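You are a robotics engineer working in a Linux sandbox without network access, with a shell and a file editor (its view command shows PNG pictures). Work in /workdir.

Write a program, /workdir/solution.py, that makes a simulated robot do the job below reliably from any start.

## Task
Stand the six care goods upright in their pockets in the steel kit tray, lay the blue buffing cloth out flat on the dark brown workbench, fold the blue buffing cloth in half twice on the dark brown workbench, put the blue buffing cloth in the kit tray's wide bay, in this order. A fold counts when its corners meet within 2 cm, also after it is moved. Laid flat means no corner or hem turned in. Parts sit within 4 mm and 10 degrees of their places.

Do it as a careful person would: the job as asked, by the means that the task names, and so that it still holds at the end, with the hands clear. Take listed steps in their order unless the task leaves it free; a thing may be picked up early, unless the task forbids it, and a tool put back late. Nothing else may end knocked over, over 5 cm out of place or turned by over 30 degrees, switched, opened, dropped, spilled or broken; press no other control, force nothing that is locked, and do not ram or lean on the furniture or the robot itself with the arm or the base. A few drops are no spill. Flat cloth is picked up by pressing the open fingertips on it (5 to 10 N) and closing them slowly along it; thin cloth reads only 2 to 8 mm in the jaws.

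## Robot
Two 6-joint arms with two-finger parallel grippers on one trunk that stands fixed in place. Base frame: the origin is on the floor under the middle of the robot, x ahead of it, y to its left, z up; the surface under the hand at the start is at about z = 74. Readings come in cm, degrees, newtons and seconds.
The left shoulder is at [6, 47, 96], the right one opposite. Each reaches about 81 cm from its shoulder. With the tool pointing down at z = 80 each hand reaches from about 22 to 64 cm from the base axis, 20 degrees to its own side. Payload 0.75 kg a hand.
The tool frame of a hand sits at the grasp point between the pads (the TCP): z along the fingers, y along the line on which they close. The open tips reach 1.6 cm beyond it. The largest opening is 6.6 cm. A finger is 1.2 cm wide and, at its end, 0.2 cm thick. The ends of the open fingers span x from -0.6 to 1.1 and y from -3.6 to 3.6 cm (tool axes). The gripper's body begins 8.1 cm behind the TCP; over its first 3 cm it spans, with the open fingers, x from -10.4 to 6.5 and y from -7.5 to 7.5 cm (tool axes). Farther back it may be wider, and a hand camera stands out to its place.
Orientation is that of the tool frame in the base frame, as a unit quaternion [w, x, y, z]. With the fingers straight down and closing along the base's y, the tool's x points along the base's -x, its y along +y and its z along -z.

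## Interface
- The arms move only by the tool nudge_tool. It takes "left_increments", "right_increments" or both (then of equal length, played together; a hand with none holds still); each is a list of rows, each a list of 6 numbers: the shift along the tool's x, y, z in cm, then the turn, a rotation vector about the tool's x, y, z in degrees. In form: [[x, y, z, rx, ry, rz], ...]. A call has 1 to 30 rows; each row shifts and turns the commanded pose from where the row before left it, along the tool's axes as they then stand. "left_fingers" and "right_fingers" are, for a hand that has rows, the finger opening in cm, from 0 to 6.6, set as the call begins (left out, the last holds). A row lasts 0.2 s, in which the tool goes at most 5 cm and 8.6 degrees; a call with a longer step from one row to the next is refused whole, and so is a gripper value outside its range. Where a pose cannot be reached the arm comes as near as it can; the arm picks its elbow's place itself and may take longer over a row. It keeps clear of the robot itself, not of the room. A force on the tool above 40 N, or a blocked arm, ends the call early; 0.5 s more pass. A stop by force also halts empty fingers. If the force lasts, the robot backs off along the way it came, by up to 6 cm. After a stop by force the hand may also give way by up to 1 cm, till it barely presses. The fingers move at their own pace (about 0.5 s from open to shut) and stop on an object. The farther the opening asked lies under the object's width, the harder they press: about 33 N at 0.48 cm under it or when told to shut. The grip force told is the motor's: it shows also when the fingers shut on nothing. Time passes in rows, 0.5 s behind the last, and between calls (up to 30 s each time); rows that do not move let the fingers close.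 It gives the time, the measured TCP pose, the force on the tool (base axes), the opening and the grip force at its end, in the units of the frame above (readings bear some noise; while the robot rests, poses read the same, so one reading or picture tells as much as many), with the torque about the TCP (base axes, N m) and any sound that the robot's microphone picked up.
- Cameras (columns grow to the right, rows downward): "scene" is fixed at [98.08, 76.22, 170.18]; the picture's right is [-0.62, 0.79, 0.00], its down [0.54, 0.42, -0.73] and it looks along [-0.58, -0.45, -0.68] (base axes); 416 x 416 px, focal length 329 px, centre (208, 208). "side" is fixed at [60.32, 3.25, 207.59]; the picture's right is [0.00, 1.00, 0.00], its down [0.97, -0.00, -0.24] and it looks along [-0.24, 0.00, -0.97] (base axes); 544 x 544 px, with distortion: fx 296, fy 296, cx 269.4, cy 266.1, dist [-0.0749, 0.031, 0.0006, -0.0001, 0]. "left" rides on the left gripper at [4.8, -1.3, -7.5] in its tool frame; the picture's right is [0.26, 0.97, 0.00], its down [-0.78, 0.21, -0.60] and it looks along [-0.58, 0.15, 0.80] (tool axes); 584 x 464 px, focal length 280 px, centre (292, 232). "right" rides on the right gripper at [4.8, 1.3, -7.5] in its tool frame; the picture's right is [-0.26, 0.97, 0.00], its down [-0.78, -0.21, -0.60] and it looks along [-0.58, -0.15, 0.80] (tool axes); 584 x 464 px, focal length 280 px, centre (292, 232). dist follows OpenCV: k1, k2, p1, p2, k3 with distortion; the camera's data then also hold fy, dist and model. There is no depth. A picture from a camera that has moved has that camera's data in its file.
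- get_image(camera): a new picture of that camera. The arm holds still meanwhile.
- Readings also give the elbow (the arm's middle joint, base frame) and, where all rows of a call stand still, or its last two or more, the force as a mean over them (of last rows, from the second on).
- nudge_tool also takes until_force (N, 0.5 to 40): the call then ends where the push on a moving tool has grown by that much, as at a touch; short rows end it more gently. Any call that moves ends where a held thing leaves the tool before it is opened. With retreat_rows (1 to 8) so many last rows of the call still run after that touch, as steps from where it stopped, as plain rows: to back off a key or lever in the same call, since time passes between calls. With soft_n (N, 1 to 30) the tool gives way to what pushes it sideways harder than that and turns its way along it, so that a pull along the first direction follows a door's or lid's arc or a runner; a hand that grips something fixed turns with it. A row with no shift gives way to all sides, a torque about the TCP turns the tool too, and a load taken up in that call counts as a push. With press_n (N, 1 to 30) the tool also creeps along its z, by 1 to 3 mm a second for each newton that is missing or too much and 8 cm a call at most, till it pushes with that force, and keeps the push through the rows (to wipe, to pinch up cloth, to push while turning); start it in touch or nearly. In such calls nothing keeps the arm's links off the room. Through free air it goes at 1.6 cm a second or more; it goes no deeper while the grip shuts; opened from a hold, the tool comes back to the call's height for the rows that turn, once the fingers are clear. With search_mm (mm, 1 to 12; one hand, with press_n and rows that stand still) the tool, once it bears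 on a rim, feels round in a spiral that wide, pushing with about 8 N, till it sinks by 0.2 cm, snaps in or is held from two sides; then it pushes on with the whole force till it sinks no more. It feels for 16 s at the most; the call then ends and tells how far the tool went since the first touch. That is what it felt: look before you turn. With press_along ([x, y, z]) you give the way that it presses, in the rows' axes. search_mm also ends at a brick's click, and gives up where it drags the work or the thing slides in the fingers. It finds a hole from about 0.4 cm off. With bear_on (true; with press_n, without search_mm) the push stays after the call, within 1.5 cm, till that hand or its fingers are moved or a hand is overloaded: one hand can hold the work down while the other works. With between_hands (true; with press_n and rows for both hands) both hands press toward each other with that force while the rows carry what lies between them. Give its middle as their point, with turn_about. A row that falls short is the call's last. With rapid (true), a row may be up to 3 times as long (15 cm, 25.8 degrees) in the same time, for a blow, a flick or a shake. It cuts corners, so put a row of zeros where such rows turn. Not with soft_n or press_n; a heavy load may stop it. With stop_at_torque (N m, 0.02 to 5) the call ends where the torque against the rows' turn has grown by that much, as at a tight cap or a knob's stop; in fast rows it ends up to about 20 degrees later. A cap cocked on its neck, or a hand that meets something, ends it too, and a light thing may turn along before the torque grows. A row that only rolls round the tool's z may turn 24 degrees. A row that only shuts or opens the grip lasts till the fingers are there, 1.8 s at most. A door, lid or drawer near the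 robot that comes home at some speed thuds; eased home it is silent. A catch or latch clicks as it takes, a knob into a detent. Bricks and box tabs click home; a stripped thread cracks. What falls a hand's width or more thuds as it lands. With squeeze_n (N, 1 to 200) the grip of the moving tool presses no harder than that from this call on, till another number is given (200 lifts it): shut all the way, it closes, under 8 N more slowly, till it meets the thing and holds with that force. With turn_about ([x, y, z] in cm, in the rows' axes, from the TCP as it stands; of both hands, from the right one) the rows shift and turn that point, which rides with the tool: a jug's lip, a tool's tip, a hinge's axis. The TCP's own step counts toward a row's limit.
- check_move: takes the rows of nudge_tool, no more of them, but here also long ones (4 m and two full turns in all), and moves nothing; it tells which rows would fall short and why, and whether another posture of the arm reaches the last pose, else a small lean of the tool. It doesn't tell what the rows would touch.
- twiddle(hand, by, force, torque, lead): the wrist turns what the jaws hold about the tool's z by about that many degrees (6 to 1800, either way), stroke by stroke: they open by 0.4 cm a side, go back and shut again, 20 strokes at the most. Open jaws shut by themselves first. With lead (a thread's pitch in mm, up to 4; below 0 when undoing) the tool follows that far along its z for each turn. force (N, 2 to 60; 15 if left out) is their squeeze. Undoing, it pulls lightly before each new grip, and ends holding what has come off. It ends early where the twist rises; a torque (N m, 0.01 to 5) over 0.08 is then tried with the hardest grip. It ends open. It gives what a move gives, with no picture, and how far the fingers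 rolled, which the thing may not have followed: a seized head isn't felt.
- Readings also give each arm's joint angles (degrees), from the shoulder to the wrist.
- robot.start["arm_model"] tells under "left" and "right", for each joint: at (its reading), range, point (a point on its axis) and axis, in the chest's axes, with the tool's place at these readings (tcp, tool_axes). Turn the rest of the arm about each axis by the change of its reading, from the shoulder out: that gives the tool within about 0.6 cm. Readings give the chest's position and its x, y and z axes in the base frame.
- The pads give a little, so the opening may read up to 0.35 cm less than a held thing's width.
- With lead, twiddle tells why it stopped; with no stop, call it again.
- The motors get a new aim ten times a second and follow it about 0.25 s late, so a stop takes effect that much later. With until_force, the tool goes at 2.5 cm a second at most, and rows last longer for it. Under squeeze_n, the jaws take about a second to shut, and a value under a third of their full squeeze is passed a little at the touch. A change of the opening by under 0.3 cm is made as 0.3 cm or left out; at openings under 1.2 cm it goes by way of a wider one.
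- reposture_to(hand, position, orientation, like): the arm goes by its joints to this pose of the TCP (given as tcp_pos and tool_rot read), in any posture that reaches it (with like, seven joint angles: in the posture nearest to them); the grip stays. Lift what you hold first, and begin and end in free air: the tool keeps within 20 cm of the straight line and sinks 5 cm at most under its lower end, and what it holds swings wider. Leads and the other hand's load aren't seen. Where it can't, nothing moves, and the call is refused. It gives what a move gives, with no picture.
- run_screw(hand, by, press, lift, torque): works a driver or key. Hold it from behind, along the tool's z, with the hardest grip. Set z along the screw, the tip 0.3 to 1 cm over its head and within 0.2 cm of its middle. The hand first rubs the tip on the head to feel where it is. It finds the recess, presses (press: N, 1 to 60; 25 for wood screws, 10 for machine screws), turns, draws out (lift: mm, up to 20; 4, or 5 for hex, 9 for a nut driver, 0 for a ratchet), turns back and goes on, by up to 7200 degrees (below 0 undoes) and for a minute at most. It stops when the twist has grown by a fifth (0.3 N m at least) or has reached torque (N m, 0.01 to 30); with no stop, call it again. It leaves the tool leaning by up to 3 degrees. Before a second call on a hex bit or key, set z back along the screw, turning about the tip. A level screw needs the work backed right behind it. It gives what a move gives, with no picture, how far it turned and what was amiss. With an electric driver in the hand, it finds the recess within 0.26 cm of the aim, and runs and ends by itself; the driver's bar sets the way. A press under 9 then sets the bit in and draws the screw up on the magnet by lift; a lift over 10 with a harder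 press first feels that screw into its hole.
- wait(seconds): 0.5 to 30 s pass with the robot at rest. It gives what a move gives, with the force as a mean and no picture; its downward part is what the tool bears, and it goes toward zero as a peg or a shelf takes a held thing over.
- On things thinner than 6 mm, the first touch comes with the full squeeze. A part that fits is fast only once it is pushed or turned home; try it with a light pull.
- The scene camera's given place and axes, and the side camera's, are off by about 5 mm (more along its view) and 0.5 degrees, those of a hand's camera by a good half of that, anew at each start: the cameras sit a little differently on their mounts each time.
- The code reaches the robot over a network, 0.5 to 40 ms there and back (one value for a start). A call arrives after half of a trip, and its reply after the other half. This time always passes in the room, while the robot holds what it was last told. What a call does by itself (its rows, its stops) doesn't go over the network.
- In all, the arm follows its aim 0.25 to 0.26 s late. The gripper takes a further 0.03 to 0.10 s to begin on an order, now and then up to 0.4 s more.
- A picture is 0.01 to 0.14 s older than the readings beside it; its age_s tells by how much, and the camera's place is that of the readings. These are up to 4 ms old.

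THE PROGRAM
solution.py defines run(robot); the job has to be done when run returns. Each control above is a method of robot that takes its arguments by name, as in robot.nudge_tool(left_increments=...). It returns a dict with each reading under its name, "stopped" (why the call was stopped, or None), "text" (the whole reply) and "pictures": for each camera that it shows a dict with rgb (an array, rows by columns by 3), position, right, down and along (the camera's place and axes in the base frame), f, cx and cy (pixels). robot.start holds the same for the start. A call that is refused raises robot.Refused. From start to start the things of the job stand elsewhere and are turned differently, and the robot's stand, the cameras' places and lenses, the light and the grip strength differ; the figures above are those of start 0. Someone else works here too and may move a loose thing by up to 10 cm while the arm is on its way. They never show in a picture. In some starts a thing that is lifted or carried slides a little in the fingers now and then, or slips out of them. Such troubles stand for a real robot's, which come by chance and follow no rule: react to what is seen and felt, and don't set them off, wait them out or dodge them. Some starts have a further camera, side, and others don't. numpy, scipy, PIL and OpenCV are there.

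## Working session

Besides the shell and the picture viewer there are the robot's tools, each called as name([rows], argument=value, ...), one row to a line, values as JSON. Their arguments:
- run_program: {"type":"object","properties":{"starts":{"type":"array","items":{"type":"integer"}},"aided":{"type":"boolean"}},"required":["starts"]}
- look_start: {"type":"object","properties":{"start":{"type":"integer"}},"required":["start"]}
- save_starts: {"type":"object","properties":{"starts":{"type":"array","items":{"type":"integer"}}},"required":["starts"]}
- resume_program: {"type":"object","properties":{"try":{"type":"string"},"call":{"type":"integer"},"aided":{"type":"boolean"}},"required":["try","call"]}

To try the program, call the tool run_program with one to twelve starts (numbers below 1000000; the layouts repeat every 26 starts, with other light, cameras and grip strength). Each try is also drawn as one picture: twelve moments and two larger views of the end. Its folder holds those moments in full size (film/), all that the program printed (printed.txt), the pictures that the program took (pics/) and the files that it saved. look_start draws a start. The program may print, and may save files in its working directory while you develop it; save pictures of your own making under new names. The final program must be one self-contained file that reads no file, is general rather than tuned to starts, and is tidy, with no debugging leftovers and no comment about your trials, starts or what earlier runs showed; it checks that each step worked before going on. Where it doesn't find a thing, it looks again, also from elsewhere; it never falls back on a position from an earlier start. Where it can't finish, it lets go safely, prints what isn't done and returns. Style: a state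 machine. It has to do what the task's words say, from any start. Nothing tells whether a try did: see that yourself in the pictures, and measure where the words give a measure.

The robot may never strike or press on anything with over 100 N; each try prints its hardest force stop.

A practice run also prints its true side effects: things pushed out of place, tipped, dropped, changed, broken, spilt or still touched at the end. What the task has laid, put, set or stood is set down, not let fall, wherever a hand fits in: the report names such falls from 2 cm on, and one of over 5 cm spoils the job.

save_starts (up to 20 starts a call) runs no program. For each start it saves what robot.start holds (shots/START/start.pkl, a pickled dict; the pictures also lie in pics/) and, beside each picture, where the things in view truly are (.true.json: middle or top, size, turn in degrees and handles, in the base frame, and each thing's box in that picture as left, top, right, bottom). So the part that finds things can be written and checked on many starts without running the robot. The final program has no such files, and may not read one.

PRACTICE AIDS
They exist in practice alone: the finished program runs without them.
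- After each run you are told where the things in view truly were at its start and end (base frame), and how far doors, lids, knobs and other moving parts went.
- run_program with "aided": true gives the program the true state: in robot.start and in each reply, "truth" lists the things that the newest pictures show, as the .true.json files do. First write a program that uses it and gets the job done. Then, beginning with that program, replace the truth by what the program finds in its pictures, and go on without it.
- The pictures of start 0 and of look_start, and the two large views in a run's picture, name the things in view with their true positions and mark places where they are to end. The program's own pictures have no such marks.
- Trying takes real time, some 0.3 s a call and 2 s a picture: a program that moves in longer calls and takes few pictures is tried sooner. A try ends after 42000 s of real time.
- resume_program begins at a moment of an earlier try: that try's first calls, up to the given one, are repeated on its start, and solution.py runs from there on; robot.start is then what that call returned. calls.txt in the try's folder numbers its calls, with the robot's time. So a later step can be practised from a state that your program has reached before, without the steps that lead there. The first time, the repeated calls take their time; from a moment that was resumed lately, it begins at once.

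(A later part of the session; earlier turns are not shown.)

```bash
cd /workdir && cat src/i_lay.py && cat ed.py mk.sh lg.sh && ls exp | tail -20
```

```text
# ---------------------------------------------------------------- where and how to lay the cloth

def slant(arm, points, ahead=None):
    """Roughly the sine of the lean with which a hand reaches points on the bench, leaning outward or along `ahead`."""
    reach = points[..., :2] - arm.shoulder[:2]
    distance = np.linalg.norm(reach, axis=-1)
    along = distance if ahead is None else np.abs((reach * ahead[..., :2]).sum(-1))
    spare = 55.0 ** 2 - distance ** 2 + along ** 2
    return np.maximum(along - np.sqrt(np.abs(spare)) * np.sign(spare), 0) / 21.6


class Berths:
    """The places and headings at which a shape might be laid on the bench, each with its cost.

    In a berth's frame y runs along the shape, to the left, and the hands lay it along x, moving the `way` given by a sign."""

    def __init__(self, world, depth, length, hang, yaw=0.0):
        grid = np.meshgrid(np.arange(28, 62, 1.5), np.arange(-40, 36, 1.5), yaw + np.arange(-36, 37, 6.0), (1, -1), (7.5, 4.0))
        self.x, self.y, self.yaw, self.way, self.drag = (values.ravel() for values in grid)
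        self.world, self.depth, self.hang = world, depth, hang
        self.ahead = np.column_stack([np.cos(np.radians(self.yaw)), np.sin(np.radians(self.yaw))])
        self.left = self.ahead[:, ::-1] * (-1, 1)
        self.end = self.way * (depth / 2 - 1.6)
        self.start = self.end - self.way * (hang + self.drag)
        self.cost = ((self.yaw - yaw) / 40) ** 2 + (7.5 - self.drag) / 3
        across = np.linspace(-length / 2, length / 2, 9)
        room = np.min([on_chart(world.room, self.at(x, y)) for x in np.linspace(-depth / 2, depth / 2, 5) for y in across], 0)
        self.cost += 0.4 * over(4.0, room) ** 2 + 1e3 * (room < 0.8)
        self.keep_clear([self.start - 2 * self.way], across, 2.0)
        for place in world.cramped:
            self.cost += 2 * np.exp(-(np.hypot(self.x - place[0], self.y - place[1]) / 4) ** 2)

    def at(self, x, y):
        return np.column_stack([self.x, self.y]) + self.ahead * np.reshape(x, (-1, 1)) + self.left * np.reshape(y, (-1, 1))

    def keep_clear(self, xs, ys, margin):
        """Charge for points that come near to what stands on the bench."""
        gap = np.min([on_chart(self.world.to_any, self.at(x, y)) for x in xs for y in ys], 0)
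        self.cost += 0.5 * over(margin + 1.5, gap) ** 2 + 1e3 * (gap < margin - 1.5)

    def mind_bin(self, x, y):
        """Charge for a hand at a point whose body may come near to the bin."""
        self.cost += 0.25 * over(12.5, on_chart(self.world.to_bin, self.at(x, y))) ** 2

    def reach(self, arm, x, y, weight, ahead=None):
        """The cost of a hand's coming to a point."""
        points = self.at(x, y)
        sine = slant(arm, points, ahead)
        near = over(25.5, points[:, 0]) + over(26, np.linalg.norm(points - arm.shoulder[:2], axis=1))
        return weight * sine ** 2 + 100 * over(sine, 0.72) + near * min(weight, 4) / 4

    def carried_by(self, arms, span, weight):
        for arm in arms:
            y = arm.sign * span / 2
            self.cost += self.reach(arm, self.start, y, 1.0) + self.reach(arm, self.end, y, weight)
            self.mind_bin(self.end, y)

    def best(self, cost=0.0, count=14):
        """The cheapest berths that differ from each other."""
        cost = self.cost + cost
        for _ in range(count):
            i = cost.argmin()
            if cost[i] > 200:
                return
            frame = Pose(vec(self.x[i], self.y[i], BENCH), about_z(self.yaw[i]))
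            yield Lay(frame, self.way[i], self.start[i], self.end[i], self.hang, cost[i])
            near = np.hypot(self.x - self.x[i], self.y - self.y[i]) + np.abs(self.yaw - self.yaw[i]) / 4 < 2.9
            cost = np.where(near & (self.way == self.way[i]), np.inf, cost)


class Lay(collections.namedtuple("Lay", "frame way start end hang cost")):
    """The hanging cloth is lowered along a slope, so that its lower edge lands first and trails."""

    SHARES = (0.1, 0.25, 0.5, 0.75, 0.9, 1.0)

    def station(self, carry, x, height, span):
        spin = wrap(heading(self.frame.R[:, 1] if len(carry.arms) > 1 else self.way * self.frame.R[:, 0]) - heading(carry.line))
        return vec(*self.frame.apply((x, 0, height)), spin, span)

    def lifting(self, carry, span):
        start = self.station(carry, self.start, self.hang + 3.5, span)
        between = carry.station + (start - carry.station) * vec(0.25, 0.25, 0.7, 0.25, 0.0)
        return [carry.station + vec(0, 0, 4, 0, 0), between, start]

    def lowering(self, carry, span):
        return [self.station(carry, self.start + share * (self.end - self.start), 1.2 + (self.hang - 1.2) * (1 - share ** 1.3), span)
                for share in self.SHARES]

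    def ironing(self, carry, span):
        """For each hand, the pinch with which it lands, sweeping its corner out, and the one at which its parted fingers end."""
        strokes, ahead = [], self.way * self.frame.R[:, 0]
        station = self.lowering(carry, span)[-2]
        for held, tip in zip(carry.pinches, carry.tips(station)):
            outward, onward = (unit(tip - station[:3]), 2.3 * ahead) if len(carry.arms) > 1 else (ahead, 0)
            for roll in (0, 7, 14):
                landed = Pinch(held.world, held.arm, tip - SWEEP * outward + onward, held.yaw + station[3], roll=roll)
                parted = landed.shifted(SWEEP * outward + landed.sideways(outward) * SPREAD / 2 + 2.2 * ahead)
                if landed.joints is not None and parted.joints is not None:
                    break
            strokes.append((landed, parted))
        return strokes


def pinches_near(world, sheet, arm, place, hem):
    """The best few pinches near a place on the outline that have both fingertips on the cloth, with their costs.

    Fingers that close along the `hem` leave the least of it to turn over, and along the weave they hold best."""
    centres = place + box_points(*[np.arange(-8, 8, 0.25)] * 2, (0,))
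    distances, found = np.linalg.norm(centres - place, axis=1), {90: [], -90: []}
    for askew in np.arange(-90, 90, 22.5):
        closing = about_z(askew) @ hem
        inside = np.min([on_chart(sheet.depth, centres + side * closing) for side in (-SPREAD / 2 - 0.7, 0, SPREAD / 2 + 0.7)], 0)
        far = distances + 100 * (inside < 1.1)
        awkward = far.min() / 2 + abs(askew) / 60 + 2.2 * sheet.across_weave(place, closing)
        for facing in found:
            pinch = Pinch(world, arm, centres[far.argmin()], heading(closing) + facing)
            found[facing].append((pinch.cost + awkward, pinch))
    cost = lambda entry: entry[0]
    return sorted([entry for own in found.values() for entry in sorted(own, key=cost)[:2] if cost(entry) < 50], key=cost)


def pinch_pairs(options, count=8):
    """The best pairs of pinches, from two lists with costs, at which the arms keep clear of each other."""
    pairs = sorted(itertools.product(*options), key=lambda pair: pair[0][0] + pair[1][0])
    apart = lambda a, b: min(arms_apart({a.arm: first, b.arm: second}) for first, second in
                             ((a.joints, b.joints), (a.lookout_joints, b.joints), (a.joints, b.lookout_joints)))
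    return itertools.islice(((a, b) for (_, a), (_, b) in pairs if apart(a, b) > 2.5), count)


def continuous(pinches):
    """Whether a hand can slide from each of the pinches on to the next."""
    return all(pinch.joints is not None for pinch in pinches) and np.abs(np.diff([pinch.joints for pinch in pinches], axis=0)).max() < 8


def folding_pinches(world, arm, middle, frame):
    """The pinches, with their costs, that a hand can make at the middle of the flat cloth's short hem."""
    for inset in (2.0, 2.8, 1.4):
        pinches = [Pinch(world, arm, middle - inset * arm.sign * frame.R[:, 1], heading(frame.R[:, 0]) + facing, 25.0) for facing in (-90, 90)]
        if any(np.isfinite(pinch.cost) for pinch in pinches):
            break
    return [(pinch.cost, pinch) for pinch in pinches if np.isfinite(pinch.cost)]


def long_hems(sheet, shunned):
    """Pairs of the outline's tips that may end a long hem that lies on top, with how doubtful each is, the likeliest first."""
    found = []
    for a, b in itertools.combinations(sheet.tips(), 2):
        flaws = [tip.flaw + min(min(angle_between(leg, unit(other.place - tip.place)) for leg in tip.legs) / 30, 1)
                 for tip, other in ((a, b), (b, a))]
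        shortfall = LENGTH - norm(a.place - b.place)
        doubt = 0.6 * sum(flaws) + min(flaws) + max((shortfall / 4.5) ** 2, -shortfall) + 6 * (1 - sheet.alignment(a.place, b.place))
        repeated = shunned is not None and norm((a.place + b.place) / 2 - shunned) < 8
        found.append((doubt + 3 * repeated, a.place, b.place))
    return sorted(found, key=lambda entry: entry[0])


def far_ends(sheet):
    """The two points of the outline that are the farthest apart."""
    distances = spatial.distance.cdist(sheet.outline, sheet.outline)
    return [sheet.outline[i] for i in np.unravel_index(distances.argmax(), distances.shape)]


Spreading = collections.namedtuple("Spreading", "ends carry lay least most turned")


def plan_spreading(world, arms, sheet, ends, is_hem, turn_over=False):
    """How to take the cloth at two ends, stretch it and lay it down again, or None.

    Held by a diagonal, its other two corners then show. Held by a long hem it lies flat, if it keeps the same face up;
    if it is turned over, the held hem stays folded back."""
    berths = Berths(world, WIDTH, LENGTH, 26.0) if is_hem else Berths(world, 23.5, 47.0, 22.0)
    berths.carried_by(arms, 31.5 if is_hem else 39.0, 3.0)
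    if is_hem:
        berths.cost += sum(berths.reach(arm, 0, arm.sign * 17.4, 6.0, berths.left) for arm in arms)
        berths.mind_bin(0, -17.4)
    else:
        berths.cost += np.min([berths.reach(arm, -berths.way * 9.5, arm.sign * 5, 4.0) for arm in arms], 0)
    foldable = lambda lay: not is_hem or all(folding_pinches(world, arm, lay.frame.apply((0, arm.sign * y, 0)), lay.frame)
                                             for arm in arms for y in (LENGTH / 2 - 1, LENGTH / 2 + 1))
    for ends in sorted((ends, ends[::-1]), key=lambda pair: sum(norm(end - arm.shoulder) ** 2 for end, arm in zip(pair, arms))):
        hem = unit(ends[0] - ends[1])
        leading = np.sign((ends[0] - sheet.outline.mean(0)) @ np.cross(hem, UP)) * (-1 if turn_over else 1)
        for pinches in pinch_pairs([pinches_near(world, sheet, arm, end, hem) for arm, end in zip(arms, ends)]):
            carry = Carry(pinches)
            least, most = (carry.station[4] - 5.0, LENGTH - 5.5) if is_hem else (max(carry.station[4] - 5.0, 24.0), 43.0)
            lays = berths.best(1e3 * (berths.way != leading), 40) if is_hem else berths.best(7.0 * (berths.way < 0), 16)
            for lay in itertools.islice(filter(foldable, lays), 12):
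                if all(pinch.joints is not None for stroke in lay.ironing(carry, most - 3) for pinch in stroke if is_hem) \
                        and all(carry.passable(world, lay.lifting(carry, least) + lay.lowering(carry, span)) for span in (least, most)):
                    return Spreading(ends, carry, lay, least, most, turn_over)
    return None


class Drawing:
    """Plans how one hand draws the cloth out long across the bench."""

    def __init__(self, world, arms):
        self.world, self.arms = world, arms
        self.berths = berths = Berths(world, 40.0, 22.0, 35.0, 90.0)
        berths.cost += sum(berths.reach(arm, 19 * arm.sign, 0, 4.0) for arm in arms)
        berths.mind_bin(-19, 0)

    def lay_for(self, carry):
        berths, arm = self.berths, carry.arms[0]
        cost = berths.reach(arm, berths.start, 0, 1.0) + berths.reach(arm, berths.end, 0, 6.0, berths.left)
        spin = wrap(berths.yaw + 90 * (berths.way - 1) - heading(carry.line))
        return next((lay for lay in berths.best(cost + np.abs(spin) / 120, 8)
                     if carry.passable(self.world, high_lifting(carry, lay) + lay.lowering(carry, 0))), None)

    def hold_for(self, sheet, places):
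        """The first of the places near which a hand can take the cloth, and the carry that does; or None."""
        for place in places:
            near = sheet.outline[np.linalg.norm(sheet.outline - place, axis=1) < 10]
            inward = unit((near - place).sum(0) + sheet.outline.mean(0) - place + vec(0.01, 0, 0))
            for arm in sorted(self.arms, key=lambda arm: norm(place - arm.shoulder)):
                for _, pinch in pinches_near(self.world, sheet, arm, place, inward)[:3]:
                    carry = Carry([pinch], pinch.point + 20 * inward)
                    if self.lay_for(carry):
                        return place, carry
        return None


def high_lifting(carry, lay):
    """Stations that lift the cloth straight up before they take it anywhere."""
    start = lay.station(carry, lay.start, lay.hang + 3, 0)
    return [vec(*carry.station[:2], BENCH + lay.hang + 8, 0, 0), start + vec(0, 0, 5, 0, 0), start]


def face_grips(world, arms, corner, inward, side, sizes, askews):
    """The face grips at a corner that the first of the arms has reach and room for, each with its joints when it is in."""
    arm = arms[0]
    for askew, stroker, facing in itertools.product(askews, arms, (90 * arm.sign, -90 * arm.sign)):
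        grip = FaceGrip(world, arm, stroker, corner, inward, side, *sizes, facing, askew)
        joints = grip.joints_when_in()
        if joints is not None:
            yield grip, joints


def folding_over(grip, corner):
    """The poses that roll a strip's raised end over and draw it onto the corner at the other end, and those that leave it.

    The hand stays so low that the cloth to either side of it stands up instead of flopping over."""
    along = unit(corner - grip.corner)
    side = unit(grip.side - along * (grip.side @ along))
    half = norm(corner - grip.corner) / 2
    crease, run = corner - grip.inset * side - half * along, half - grip.depth + V.get("over", -0.1)
    stations = ((-0.46, 5.5, -25), (0, 5.0, -22), (0.44, 4.7, -22), (0.82, 3.7, -22), (0.97, 2.6, -27), (1, 1.2, -40))
    beyond = crease + (run + 3.3) * along
    return ([grip.pose(crease + share * run * along + height * UP, roll) for share, height, roll in stations],
            [grip.pose(beyond + 2.8 * UP, -28), grip.pose(beyond + 10 * UP, -10)])


def plan_second_fold(world, arm, corners, side):
    """The grip with which the right hand folds a strip from one open corner onto the other, or None."""
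    sizes = (8.4, 1.55, 3.3, ((3.4, 3.6, 38), (5.9, 5.2, 5)))
    for grip, joints in face_grips(world, [arm], corners[0], unit(corners[1] - corners[0]), side, sizes, (0, 10, -10)):
        if passage(world, joints, [[pose] for pose in itertools.chain([grip.shut()], grip.raising(), *folding_over(grip, corners[1]))]):
            return grip
    return None


def plan_first_fold(world, arms, sheet):
    """How to take the flat cloth by the middles of its short hems and lay it down as a strip, or None.

    A corner with one white hem curls most readily. The half that has it on the right goes beneath, so that it ends on top, in view."""
    left, right = arms
    frame = sheet.rectangle()[0]
    middles = [(sheet.corner(1, arm.sign)[0] + sheet.corner(-1, arm.sign)[0]) / 2 for arm in arms]
    options = [folding_pinches(world, arm, middle, frame) for arm, middle in zip(arms, middles)]
    berths = Berths(world, WIDTH / 2, LENGTH, 14.5)
    berths.carried_by(arms, LENGTH - 4, 6.0)
    end, hem = LENGTH / 2, -berths.way * WIDTH / 4
    wrist = lambda arm, x, y: np.linalg.norm(berths.at(x, y) - arm.shoulder[:2], axis=1)
    berths.cost += 0.15 * over(wrist(right, 0, end + 8.5), 55.5) ** 2 + 0.15 * over(wrist(right, 0, -end - 17), 53) ** 2
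    berths.cost += 0.05 * over(wrist(left, hem * 0.3, end + 13), 52) ** 2 + berths.reach(left, hem * 0.3, end - 1.4, 3.0, berths.left)
    berths.cost += 3 * (berths.drag < 7)
    way = V.get('way') or np.sign(sheet.middle_line(0) * sheet.middle_line(1))
    for sign, offset in ((1, 0.3 * hem), (-1, 0 * hem)):
        berths.keep_clear([offset + x for x in (-6.5, 2, 10.4)], (sign * (end + 10), sign * (end + 15.5)), 1.5)
    for way, plan_on, pinches in itertools.product((way, -way), (plan_stowing_cloth, plan_dragging), pinch_pairs(options, 2)):
        carry = Carry(pinches)
        for lay in berths.best(1e3 * (berths.way != way), 20):
            side = -lay.way * lay.frame.R[:, 0]
            corners = [lay.frame.apply((0, y, 0)) + side * WIDTH / 4 for y in (-end, end)]
            span = carry.station[4]
            if carry.passable(world, lay.lifting(carry, span) + lay.lowering(carry, span)) \
                    and plan_second_fold(world, right, corners, side) \
                    and plan_on(world, arms, corners[1], -lay.frame.R[:, 1], side):
                return middles, carry, lay
    return None


Stowing = collections.namedtuple("Stowing", "spin carrying laying leaving")


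def stowing(grip, way, roll):
    """The poses that carry the folded cloth to the tray's bay, lay it in and leave it.

    The far end lands first and trails. At the last the hand swerves, so that the loose corners trail too and cannot tuck under."""
    tray = grip.world.tray
    spin = wrap(heading(way * tray.R[:, 1]) - heading(grip.inward))
    inward, side = about_z(spin) @ grip.inward, about_z(spin) @ grip.side
    hem = tray.apply((BAY, 0, FLOOR)) - 8.7 * inward + (7.3 - grip.inset) * side
    at = lambda behind, aside, height, lean=roll: grip.pose(hem + (grip.depth + behind) * inward + aside * side + height * UP, lean, spin)
    stations = ((21, -3.6, 21), (19, -3.0, 18.7), (15, -1.6, 15.5), (11, -0.2, 12), (6.5, 1.4, 8.3), (3, 2.1, 5), (1.2, 1.5, 3.2), (0.3, 0.6, 2), (0, 0, 1.3))
    high = grip.hem + 30 * UP + 8 * grip.way
    across = flat(at(*stations[0]).apply(FINGERTIP) - high)
    carrying = [grip.pose(grip.hem + 15 * UP + 7 * grip.way, 35)]
    carrying += [grip.pose(high + share * across, 35, share * spin) for share in np.linspace(0, 1, 7)]
    return Stowing(spin, carrying, [at(*station) for station in stations], [at(-1.5, 0, 3), at(-2.6, 0, 5.5, 0.8 * roll), at(-2.6, 0, 12, 0.3 * roll)])


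def plan_stowing_cloth(world, arms, corner, inward, side, inset=5.5):
    """The left hand's grip on the folded cloth and how it takes it to the bay, or None."""
    for grip, joints in face_grips(world, arms, corner, inward, side, (inset, 2.25, 2.6, ((4.5, 6.0, 45),)), (0, 12)):
        for roll, way in itertools.product((35, 27, 19), sorted((1, -1), key=lambda way: -way * world.tray.R[:, 1] @ inward)):
            plan = stowing(grip, way, roll)
            poses = [grip.shut()] + grip.raising() + plan.carrying + plan.laying + plan.leaving
            if passage(world, joints, [[pose] for pose in poses], 0.1, 1.4):
                P('  way', way, 'roll', roll)
                return grip, plan
    return None


def plan_dragging(world, arms, corner, inward, side):
    """How a hand, bearing on the folded cloth's middle, slides it to where it can be taken: the pinches on the way, or None."""
    arm_of = lambda along, across: along * QUARTER[1] / 2 * inward + across * QUARTER[0] / 2 * side
    middle, (left, right) = corner + arm_of(1, -1), arms
    berths = Berths(world, *QUARTER, 0.0)
    turns = wrap(berths.yaw - 90 - heading(inward))
    wrist = np.linalg.norm(berths.at(0, QUARTER[1] / 2 + 14) - left.shoulder[:2], axis=1)
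    berths.keep_clear((-9, 0, 9), QUARTER[1] / 2 + vec(10, 15.5), 2.0)
    cost = 0.1 * over(wrist, 50) ** 2 + 0.1 * over(30, wrist) ** 2 + berths.reach(right, 0, -3, 6.0) + 1e3 * (berths.way < 0)
    for lay in berths.best(cost + np.hypot(berths.x - middle[0], berths.y - middle[1]) / 10 + np.abs(turns) / 60, 20):
        shift, spin = lay.frame.p - middle, wrap(heading(-lay.frame.R[:, 1]) - heading(inward))
        shares = np.linspace(0, 1, int(max(norm(shift), abs(spin) / 6)) + 3)
        swept = [middle + share * shift + about_z(share * spin) @ arm_of(*signs) for share in shares for signs in itertools.product((-1, 0, 1), repeat=2)]
        room = on_chart(world.room, np.array(swept))
        if room.min() >= min(room[:9].min(), 1.0) - 0.4 \
                and plan_stowing_cloth(world, arms, lay.frame.p + about_z(spin) @ (corner - middle), about_z(spin) @ inward, about_z(spin) @ side):
            for arm, yaw in itertools.product((right, left), heading(inward) + vec(0, 180, 90, -90)):
                pinches = [Pinch(world, arm, middle + share * shift, yaw + share * spin) for share in shares]
                if continuous(pinches) and np.isfinite(pinches[0].cost):
                    return pinches
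    return None
def sub(f,a,b,n=1):
    f=f if '.' in f else __import__('glob').glob('/workdir/src/%s_*.py'%f)[0]
    s=open(f).read(); assert a in s,(f,a); open(f,'w').write(s.replace(a,b) if n==0 else s.replace(a,b,n))
def between(f,a,b,new):
    f=f if '.' in f else __import__('glob').glob('/workdir/src/%s_*.py'%f)[0]
    s=open(f).read(); i=s.index(a); j=s.index(b,i) if b else len(s); open(f,'w').write(s[:i]+new+s[j:])
#!/bin/bash
cat "$@" > solution.py; python3 -c "import ast;ast.parse(open('solution.py').read())"
for r in "$@"; do echo "== $r"; grep -h "behind\|raised\|ahead\|LAYERS\|TRUE decide\|centre\|rest\|shut\|TROUBLE\|covered\|NEAT\|BAY\|real\|opening\|no pat\|STOPPED\|VARIANT\|FINAL\|short\|  in \|TRUE arch" runs/${r}_*/out.txt | sed 's/ [0-9]*s\]/]/; s/\[\[.*\]\]//' | cut -c1-170; done
misslab.py
p1.py
p2.py
pat.py
q1.py
q2.py
q3.py
r1.py
r2.py
r3.py
r4.py
r5.py
r6.py
s1.py
t1.py
t2.py
u1.py
v1.py
w1.py
x1.py
```

```bash
cd /workdir && cat gv.py gcv.py chart.py fun.py strip.py; nproc; free -g
```

```text
"""pictures by event: spans(run,state) -> list of (run,t0,t1,outcome,[files])"""
import glob,re,os,sys,cv2,numpy as np,json
def events(d):
    L=[l.rstrip('\n') for l in open(d+'/printed.txt')]; ev=[]
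    for l in L:
        if re.match(r'\s*\d+ s ',l): ev.append([l.split()[-1],float(l.split()[0]),''])
        elif ev: ev[-1][2]+=l
    calls={int(l.split()[0]):float(l.split()[1]) for l in open(d+'/calls.txt') if l[0].isdigit()}
    pics=sorted((int(os.path.basename(f).split('_')[0]),f) for f in glob.glob(d+'/pics/*.png'))
    pics=[f for n,f in pics if n]; ts=[(int(l.split()[0]),float(l.split()[1])) for l in open(d+'/calls.txt') if l[0].isdigit() and 'get_image' in l]; pics=[(n,f) for (n,t),f in zip(ts,pics)]
    out=[]
    for i,(e,t,msg) in enumerate(ev):
        t1=ev[i+1][1] if i+1<len(ev) else 1e9
        out.append(dict(run=d[-4:],state=e,t=t,t1=t1,msg=msg,next=[x[0] for x in ev[i+1:i+5]],i=i,pics=[f for n,f in pics if n and t+0.55<calls.get(n,0)<=t1+0.55]))
    return out
def allev(run='204'): return [e for d in sorted(glob.glob('/workdir/runs/%s_*'%run)) for e in events(d)]
def montage(items,cols=5,w=320,out='/workdir/v/a.jpg'):
    ims=[]
    for f,label in items:
        im=cv2.imread(f) if isinstance(f,str) else f; im=cv2.resize(im,(w,int(w*im.shape[0]/im.shape[1])),interpolation=cv2.INTER_AREA if w<im.shape[1] else cv2.INTER_CUBIC)
        cv2.putText(im,label,(3,13),0,0.45,(0,0,0),3); cv2.putText(im,label,(3,13),0,0.45,(0,255,255),1); ims.append(im)
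    while len(ims)%cols: ims.append(np.zeros_like(ims[0]))
    cv2.imwrite(out,np.vstack([np.hstack(ims[i:i+cols]) for i in range(0,len(ims),cols)]),[1,88])
from gv import *
def ortho(f,mid,half,px,z=74.2):
    c=json.load(open(f[:-3]+'json')); im=cv2.imread(f); s=np.arange(-half,half,1/px)[::-1]
    xs,ys=np.meshgrid(mid[0]+s,mid[1]+s,indexing='ij'); d=np.stack([xs,ys,0*xs+z],-1)-c['position']; Z=d@c['along']
    u=(c['cx']+c['f']*(d@c['right'])/Z).astype(np.float32); v=(c['cy']+c['f']*(d@c['down'])/Z).astype(np.float32); u[Z<1]=-9
    return cv2.remap(im,u,v,cv2.INTER_CUBIC),xs,ys,c
def corner_of(f):
    """the cloth corner nearest to the camera that borders on bench"""
    c=json.load(open(f[:-3]+'json')); t,xs,ys,c=ortho(f,c['position'],32,4); t=t.astype(int)
    b=cv2.morphologyEx((t[...,0]-t[...,2]>28).astype(np.uint8),cv2.MORPH_CLOSE,np.ones((7,7)))
    bench=((t[...,2]>=t[...,0]-4)&(t.sum(2)>105)&(b==0)).astype(np.float32)
    k=cv2.getStructuringElement(2,(33,33)).astype(np.float32); k/=k.sum()
    s=cv2.filter2D(bench,-1,k)*cv2.morphologyEx(b,cv2.MORPH_OPEN,np.ones((5,5)))-0.006*np.hypot(xs-c['position'][0],ys-c['position'][1]); i=np.unravel_index(s.argmax(),s.shape)
    return xs[i],ys[i]
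if __name__=='__main__':
    it=[]
    for e in allev():
        if e['state']=='groom' and e['next'][0]!='fold_once' and e['pics'] and not e['msg']:
            f=e['pics'][-1]; pos=lambda f:np.array(json.load(open(f[:-3]+'json'))['position'])
            patted=len(e['pics'])>1 and np.linalg.norm(pos(f)-pos(e['pics'][-2]))<1.5
            im=ortho(f,corner_of(f),6,16)[0]; it.append(((255*(im/255.)**0.8).astype(np.uint8),'%s %d %s%s'%(e['run'][-1],e['t'],f.split('_')[-1][0],' pat'*int(patted))))
    print(len(it)); montage(it,10,192)
"""top views from the saved pictures (given camera places)"""
from gv import *
def top(files,mid=None,half=(24,28),px=5,z=74.2):
    out=None
    xs,ys=np.meshgrid(np.arange(5,85,1/px),np.arange(-70,50,1/px),indexing='ij'); P=np.stack([xs,ys,0*xs+z],-1)
    best=None
    for f in files:
        c=json.load(open(f[:-3]+'json')); im=cv2.imread(f); d=P-c['position']; Z=d@c['along']
        u=(c['cx']+c['f']*(d@c['right'])/Z).astype(np.float32); v=(c['cy']+c['f']*(d@c['down'])/Z).astype(np.float32); u[Z<1]=-9
        t=cv2.remap(im,u,v,cv2.INTER_LINEAR); b=(t[...,0].astype(int)-t[...,2]>45)
        if best is None or b.sum()>best[0]: best=(b.sum(),t,b)
    _,t,b=best; i,j=np.nonzero(b)
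    t=cv2.getRectSubPix(t,(2*half[1]*px,2*half[0]*px),(float(j.mean()),float(i.mean())))
    return np.ascontiguousarray(t[::-1,::-1]),(xs[b].mean(),ys[b].mean())
def rounds(run):
    E=[e for e in allev() if e['run']==run]; R=[]; last=''
    for e in E:
        if e['state'] in('spread','pull','turn_over','fold_once','fold_again','stow','drag'): last=e['state']+('!' if 'Trouble' in e['msg'] else '')
        if e['state'] in('inspect','chart_bench') and e['pics']: R.append((e,last))
    return R
if __name__=='__main__':
    it=[]
    for a in sys.argv[1:]:
        run,t0,t1=a.split(':')
        for e,last in rounds(run):
            if float(t0)<=e['t']<=float(t1):
                im,m=top(e['pics']); it.append((im,'%d %s>%s %d,%d'%(e['t'],last[:6]+last[-1:]*(last[-1:]=='!'),e['next'][1][:2],*m)))
    montage(it,9,220)
import sys,glob,re,collections
tot=collections.Counter()
for d in sorted(glob.glob('runs/%s_*'%sys.argv[1])):
    L=[l.rstrip('\n') for l in open(d+'/printed.txt')]; seq=''
    ev=[(l.split()[-1],l.split()[0]) if re.match(r'\s*\d+ s ',l) else (l,'') for l in L]
    code=dict(spread='s',pull='p',turn_over='o',groom='g',fold_once=' F1',fold_again='F2',stow='ST',drag='dr',check_bay='BAY')
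    for i,(e,t) in enumerate(ev):
        nxt=ev[i+1][0] if i+1<len(ev) else ''
        if e in('spread','turn_over') and nxt in('pull','spread'): continue
        if e in code: seq+=code[e]+('@'+t+' ' if len(code[e])>1 else ''); tot[e]+=1
        elif e.startswith('Trouble'):
            tot[re.sub(r'[\d.]+','#',e)]+=1
            seq+='(L%s)'%re.findall(r'[\d.]+',e)[0] if 'layers' in e else '!' if 'get hold' in e else '?' if 'as it was' in e else '*'
        elif e.startswith('The four'): seq+='[%s] '%e.split()[-2]
    print(d[5:],seq,'\n')
for k,v in tot.most_common(): print(v,k)
"""Builds the tidy single file from src/[a-k]_*.py and reports unused names."""
import ast,glob,re,sys,collections
s=''.join(open(f).read() for f in sorted(glob.glob('/workdir/src/[a-k]_*.py')))
s=re.sub(r"""V\.get\(['"]way['"]\) or ""","",s)
s=re.sub(r"""V\.get\(['"]\w+['"], ([^()]+)\)""",r"\1",s)
s=re.sub(r""" and not OPT\.get\('\w+'\)""","",s)
lines=[l for l in s.split('\n') if not l.endswith('#D') and not re.match(r'\s*(P\(|CLOTH\(|SHOW\(|EXTRA\(|WHY\[|LOG\[)',l)]
s='\n'.join(lines).rstrip('\n')+'\n'
tree=ast.parse(s)
for w in re.findall(r'\b(?:P|CLOTH|SHOW|EXTRA|true|open)\(|\b(?:WHY|LOG|V|OPT|SPY)\b[\[.]|truth',s): print('LEFTOVER',w)
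used=collections.Counter()
for n in ast.walk(tree):
    if isinstance(n,ast.Name) and isinstance(n.ctx,ast.Load): used[n.id]+=1
    if isinstance(n,ast.Attribute) and isinstance(n.ctx,ast.Load): used[n.attr]+=1
import builtins
top=set()
for n in ast.walk(tree):
    names=[]
    if isinstance(n,(ast.FunctionDef,ast.ClassDef)): names=[n.name]
    if isinstance(n,(ast.Import,ast.ImportFrom)): names=[a.asname or a.name for a in n.names]
    if isinstance(n,ast.Attribute) and isinstance(n.ctx,ast.Store): names=[n.attr]
    for x in names:
        if not used[x] and not x.startswith('__'): print('UNUSED',x,n.lineno)
for n in tree.body:
    if isinstance(n,(ast.FunctionDef,ast.ClassDef)): top.add(n.name)
    elif isinstance(n,(ast.Import,ast.ImportFrom)): top|={a.asname or a.name for a in n.names}
    else:
        for m in ast.walk(n):
            if isinstance(m,ast.Name) and isinstance(m.ctx,ast.Store):
                top.add(m.id)
                if not used[m.id]: print('UNUSED',m.id,n.lineno)
fs=[n for n in tree.body if isinstance(n,ast.FunctionDef)]+[m for n in tree.body if isinstance(n,ast.ClassDef) for m in n.body if isinstance(m,ast.FunctionDef)]
for f in fs:
    st={m.id for m in ast.walk(f) if isinstance(m,ast.Name) and isinstance(m.ctx,ast.Store)}|{m.arg for m in ast.walk(f) if isinstance(m,ast.arg)}|{m.name for m in ast.walk(f) if isinstance(m,(ast.FunctionDef,ast.ExceptHandler)) and m is not f and m.name}
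    ld={m.id for m in ast.walk(f) if isinstance(m,ast.Name) and isinstance(m.ctx,ast.Load)}
    for x in st-ld-{'_','self'}: print('UNUSED LOCAL',f.name,x)
    for x in ld-st-top-set(dir(builtins)): print('UNDEFINED',f.name,x)
print(len(lines),'lines; longest',max(map(len,lines)),'; over 140:',sum(len(l)>140 for l in lines))
open(sys.argv[1] if len(sys.argv)>1 else '/workdir/solution.py','w').write(s)
2
               total        used        free      shared  buff/cache   available
Mem:               3           0           3           0           0           3
Swap:              0           0           0
```

```bash
cd /workdir && python3 fun.py 204 && sed -n 1,60p src/j_job.py
```

```text
204_start1001 **pspssg F1@785 F2@846 (L0.27)F2@919 (L0.23)F2@995 (L0.20)F2@1070 sp*pspspssgsosgsgosgosgpssgosgosgosg F1@2837 F2@2897 [1.9] ST@2995 BAY@3044 [2.1] pspssgsgosg F1@3626 spsssg F1@4027 F2@4107 (L0.27)F2@4190 (L0.27)F2@4271 [2.4] psssg F1@4641 F2@4704 [1.5] ST@4796 (L0.31)ST@4863 BAY@4913 [2.0] pppp!psssss!sssosspssgsgo?sgos 

204_start1002 pspssssossssopssgsg F1@1479 F2@1529 [1.9] ST@1625 BAY@1678 [1.4]  

204_start1003 pssg F1@573 F2@638 [inf] pss!ssssosgosg F1@1431 F2@1498 [2.9] psssosg F1@2021 spsgsosg F1@2521 spssgsgosg F1@3105 s!spssssgoso?osg F1@3957 ssgsgosg F1@4437 spssg F1@4790 F2@4856 [1.5] ST@4963 (L0.34)ST@5027 (L0.28)ST@5091 dr@5098 ST@5118 dr@5125 ST@5145 BAY@5201 [0.9]  

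204_start1004 **pssg F1@738 F2@798 [0.9] ST@895 (L0.34)ST@961 (L0.23)ST@1025 (L0.32)ST@1089 dr@1096 ST@1115 (L0.34)ST@1180 (L0.32)ST@1244 pss!s!sssg F1@1642 F2@1702 (L0.20)F2@1782 [2.2] pssssssososg F1@2619 F2@2682 [2.3] psssssosgopssgsg*gosgopspsssssososgsg F1@4790 F2@4860 (L0.23)F2@4944 (L0.22)F2@5020 (L0.22)F2@5094 sssgosg F1@5516 spssg F1@5900 ssosgsg F1@6281 F2@6341 (L0.31) 

204_start1005 pssg F1@645 sg F1@729 F2@786 [1.7] ST@876 BAY@926 [1.8] pp!pppss*ssssosg F1@1695 F2@1760 [inf] pssgsgossogsgospssossgogsgospspssssssossssspsspspsspsspspsssg*gosgosgo?ssgopssssssgo 

204_start1006 **pssss!sosgsgos!s!sopsssssossopssssosssospssssgosgo*sssosgos!s!s!s!sg F1@4171 F2@4235 spsssg F1@4625 F2@4693 ssgo!gosgosgos*ssgpssg F1@5785 spsspssoss 

256 spread
79 groom
60 pull
60 turn_over
27 fold_once
26 fold_again
18 Trouble: the fingers, at # cm, do not hold all the layers
17 stow
12 Trouble: the right hand does not get hold of the cloth
5 check_bay
3 Trouble: the left hand does not get hold of the cloth
3 Trouble: the cloth does not lie as it was seen
3 drag
3 Trouble: stopped in row # (right hand): the held thing left the tool; the commanded pose is now the measured one
2 Trouble: the block is not under the hand
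2 Trouble: right hand out of reach, approached as far as the arm can
1 Trouble: the block does not go into its pocket
1 Trouble: there is no room to draw the cloth out
1 Trouble: stopped in row # (left hand): the held thing left the tool; the commanded pose is now the measured one
1 Trouble: the fingers did not close on the bar
1 Trouble: the left hand does not reach the cloth


# ---------------------------------------------------------------- the job

# x, y, z, heading of the camera, lean
SURVEY_POSES = ((42, 20, 106, -25, 20), (40, 50, 106, 10, 20), (40, 8, 108, -90, 10), (34, 8, 108, -150, -15))
MORE_SURVEY_POSES = ((50, 35, 104, 0, 10), (36, 50, 106, -90, 0), (40, 20, 106, 90, 0), (36, 30, 106, 180, -10))
RIGHT_POSES = ((40, -12, 104, 45, 0), (36, -25, 102, -40, -10), (40, -14, 102, 140, 0), (44, -4, 100, 30, 30),
               (34, -18, 106, -110, 0))


class Machine:
    """A state machine. Each state is a method that returns the next one; after trouble, `recover` names it."""

    def __init__(self, body):
        self.body, self.attempts = body, collections.Counter()
        self.left, self.right = self.arms = body.arms

    def run(self, state):
        while state:
            print("%5.0f s  %s" % (self.body.clock, state.__name__))
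            try:
                state = state()
            except Exception as trouble:
                print("Trouble: %s" % trouble)
                state = self.recover(state)

    def attempt(self, what, limit):
        """Count a try at something; false once it has been tried too often."""
        self.attempts[what] += 1
        return self.attempts[what] <= limit


class Job(Machine):
    """Gets to know the bench and the arms, and stands the goods in their pockets."""

    def __init__(self, robot):
        super().__init__(Body(robot))
        self.calibration = self.world = self.grain = self.blank = None
        self.transfer = self.held = self.raking = self.tray_home = self.tray_goal = None
        self.troubled = set()

    def visit(self, arm, poses):
        """Look from those of the poses, all high above the bench, that are in reach."""
        views = []
        for x, y, z, yaw, lean in poses:
            q = arm.joints_for(Pose([x, y, z], pointing_down(yaw, lean)), np.zeros(6))
            if q is not None:
                self.body.travel(arm, q, fingers=OPEN)
                views.append(self.body.look(arm))
        return views

    # getting to know the bench and the arms

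    def wake(self):
        for arm in self.body.arms:
            self.body.synchronise(arm)
        return self.find_tray

    @staticmethod
```

```bash
cd /workdir && sed -n '/^class Body/,$p' src/c_arm.py && grep -n "def " src/c_arm.py | head -30
```

```text
class Body:
    """The robot: moves of one or both arms, grips and pictures."""

    def __init__(self, robot):
        self.robot = robot
        self.left, self.right = Arm("left", robot.start), Arm("right", robot.start)
        self.arms = (self.left, self.right)
        self.fixed_cameras = [name for name in ("side", "scene") if name in robot.start["pictures"]]
        self.bench_tints, self.clock = {}, robot.start["clock"]

    def other(self, arm):
        return self.right if arm is self.left else self.left

    def note(self, reply):
        self.clock = reply["clock"]
        for arm in self.arms:
            arm.note(reply)

    def synchronise(self, arm, lift=0.0):
        """Make the command a known pose again, close to where the arm stands."""
        for rise in (lift, lift + 1.5, lift + 4.0):
            q = arm.model.inverse(arm.read.shifted(rise * UP), arm.q)
            if q is None:
                continue
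            aim = arm.aim_for(q, np.zeros(6))
            pose = arm.model.forward(aim)
            like = np.insert(aim, 2, 0.0).tolist()
            try:
                self.note(self.robot.reposture_to(hand=arm.side, position=pose.p.tolist(),
                                                  orientation=to_quaternion(pose.R), like=like))
            except self.robot.Refused:
                continue
            arm.command, arm.aim, arm.goal, arm.drift = pose, aim, q, np.zeros(6)
            return
        arm.goal, arm.drift = arm.q.copy(), np.zeros(6)
        arm.aim = arm.aim_for(arm.q, arm.drift)
        arm.command = arm.model.forward(arm.aim)

    def send(self, rows, fingers=None, **options):
        """Play rows, given for each arm, together; raises Slip if a call ends early."""
        length = max(len(own) for own in rows.values())
        for first in range(0, length, 30):
            call = dict(options)
            for arm, own in rows.items():
                call[arm.side + "_increments"] = (own + [[0.0] * 6] * (length - len(own)))[first:first + 30]
                if fingers is not None:
                    call[arm.side + "_fingers"] = float(fingers)
            try:
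                reply = self.robot.nudge_tool(**call)
                self.note(reply)
                stopped = reply["stopped"] or next((key for key in reply if "out of reach" in key), None)
            except self.robot.Refused as refusal:
                stopped = str(refusal)
            if stopped:
                for arm in rows:
                    self.synchronise(arm, 0.5)
                raise Slip(stopped)

    def follow(self, joints, fingers=None, free=True, **options):
        """Take each arm along its list of joint readings."""
        if any(path is None for path in joints.values()):
            raise Trouble("the hand cannot go there")
        before = {arm: arm.q for arm in joints}
        self.send({arm: arm.rows_along(path) for arm, path in joints.items()}, fingers, **options)
        if free:
            for arm in joints:
                arm.learn_give(np.abs(arm.q - before[arm]) > 1.5)

    def move(self, arm, poses, step=3.0, fingers=None, free=True):
        """Take the tool along straight lines through the poses."""
        self.follow({arm: arm.line(poses, step)}, fingers, free)

    def move_both(self, poses, step=3.0, fingers=None, free=True):
        """Take several tools along straight lines through their poses, in step with each other."""
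        joints = {arm: [arm.goal] for arm in poses}
        for stage in zip(*poses.values()):
            count = max(arm.pieces(arm.tool_at(joints[arm][-1]), pose, step) for arm, pose in zip(poses, stage))
            for arm, pose in zip(poses, stage):
                part = arm.line([pose], step, count, joints[arm][-1])
                if part is None:
                    raise Trouble("the %s hand cannot go there" % arm.side)
                joints[arm] += part
        self.follow({arm: path[1:] for arm, path in joints.items()}, fingers, free)

    def travel(self, arm, q, clear=87.0, fingers=None):
        """Swing the arm by its joints to q, raising it on the way so that the gripper stays above `clear`."""
        if q is None:
            raise Trouble("the %s hand cannot go there" % arm.side)
        lowest = lambda joints: arm.tool_at(joints).apply(GRIPPER)[:, 2].min()
        clear = min(clear, lowest(arm.goal) - 0.3, lowest(q) - 0.3)
        for raised in (0, 6, 12, 18, 26, 36):
            middle = (arm.goal + q) / 2 - vec(0, raised, 0, 0, 0, 0)
            path = arm.sweep(middle) + arm.sweep(q, middle) if raised else arm.sweep(q)
            if min(lowest(joints) for joints in path) >= clear:
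                break
        self.follow({arm: path}, fingers)

    def park(self, arm):
        """Take the hand up and out to its own side."""
        pose = Pose(vec(24, 66 * arm.sign, 106), pointing_down(45 * arm.sign))
        if norm(arm.tool.p - pose.p) > 5:
            self.rise(arm)
            self.travel(arm, arm.joints_for(pose, np.zeros(6)))

    def rise(self, arm, clear=85.0):
        """Lift the hand straight up until the whole gripper is above `clear`."""
        tool = arm.tool_at(arm.goal)
        lacking = clear - tool.apply(GRIPPER)[:, 2].min()
        if lacking > 0.5:
            joints = arm.line([tool.shifted(lacking * UP)], 2.5) or arm.sweep(arm.goal - vec(0, lacking * 1.2, 0, 0, 0, 0))
            self.follow({arm: joints}, free=False)

    def settle(self, arms, tolerance, tries=4):
        """Work against friction until each tool is within `tolerance` of its goal."""
        for _ in range(tries):
            rows = {}
            for arm in arms:
                miss = arm.goal - arm.q
                if norm(arm.tool.apply([0, 0, 3]) - arm.tool_at(arm.goal).apply([0, 0, 3])) > tolerance:
                    turned = (np.abs(miss) > 0.12) & (miss * arm.drift < 0)
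                    wanted = np.where(turned, np.sign(miss), arm.drift)
                    aim = arm.aim + np.clip(miss, -3, 3) * 0.9 + 0.6 * arm.give[:, 1] * (wanted - arm.drift)
                    arm.drift = wanted
                    rows[arm] = [arm.row_to(aim)]
            if not rows:
                return
            self.send(rows)

    def fingers(self, arms, opening, **options):
        """Open or shut the fingers, with the joints eased first so that the jolt does not move them on."""
        for arm in arms:
            arm.drift = np.zeros(6)
        self.send({arm: [arm.row_to(arm.aim_for(arm.goal, arm.drift))] for arm in arms})
        self.set_fingers(arms, opening, **options)

    def set_fingers(self, arms, opening, **options):
        self.send({arm: [[0.0] * 6] for arm in arms}, opening, **options)

    def wait(self, seconds):
        self.note(self.robot.wait(seconds=seconds))

    def picture(self, camera):
        view = View(self.robot.get_image(camera=camera)["pictures"][camera])
        tints = self.bench_tints.setdefault(camera, [])
        if len(tints) < 12:
            tints += [tint for tint in [view.measure_bench()] if tint is not None]
        if tints:
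            view.bench_tint = np.median(tints, axis=0)
        return view

    def look(self, arm):
        """A picture from a hand's camera at its calibrated pose, with the fingers masked."""
        view = self.picture(arm.side)
        view.q = arm.q.copy()
        view.pose = arm.camera_at(arm.q)[0]
        tool = arm.tool
        for side in (-1, 1):
            view.hide(tool.apply(finger_points(side, arm.opening)), 18 if arm.mount is arm.given_mount else 6)
        return view


def fit_mount(arm, views):
    """The camera's true place on the gripper, from the open fingers' outline in several pictures."""
    view = copy.copy(views[0])
    brightest = np.percentile([v.shade for v in views], 80, axis=0).astype(np.float32)
    points, tangents, outward = finger_edges(OPEN)
    fault = np.zeros(6)
    for reach in (24, 14, 8, 4, 3):
        view.pose = arm.given_mount.moved(fault)
        pixels, normals = view.normals(points, tangents, outward)
        steps, values = profiles(brightest, pixels, normals, reach + 1)
        offsets, found = peaks(steps[1:-1], values[:, 2:] - values[:, :-2], 0.05, 0.4, np.diff(np.exp(values))[:, 1:])
        edges = pixels + offsets[:, None] * normals

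        def misses(x):
            seen = view.pixels(arm.given_mount.moved(x).local(points))
            return ((seen - edges) * normals).sum(1)[found] / (reach / 4)

        fault = robust_fit(misses, fault, spread(0.3, 0.3, 0.4, 0.3, 0.3, 0.3))[0]
    return arm.given_mount.moved(fault)
13:def box_points(xs, ys, zs):
17:def finger_points(side, opening):
28:def finger_edges(opening):
51:    def __init__(self, side, start):
66:    def note(self, reply):
77:    def base_fault(self, errors):
81:    def camera_at(self, q, errors=None):
92:    def last_link(self):
95:    def tool_at(self, q):
99:    def tool(self):
102:    def joints_for(self, pose, seed=None):
113:    def viewpoints(self, point, distances, clear=85.0):
125:    def loads(self, q):
136:    def aim_for(self, q, drift):
140:    def learn_give(self, moved):
150:    def row_to(self, aim):
159:    def rows_along(self, joints):
167:    def line(self, poses, step, count=None, seed=None):
182:    def pieces(here, there, step):
186:    def sweep(self, q, seed=None):
198:    def __init__(self, robot):
205:    def other(self, arm):
208:    def note(self, reply):
213:    def synchronise(self, arm, lift=0.0):
233:    def send(self, rows, fingers=None, **options):
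253:    def follow(self, joints, fingers=None, free=True, **options):
263:    def move(self, arm, poses, step=3.0, fingers=None, free=True):
267:    def move_both(self, poses, step=3.0, fingers=None, free=True):
279:    def travel(self, arm, q, clear=87.0, fingers=None):
292:    def park(self, arm):
```

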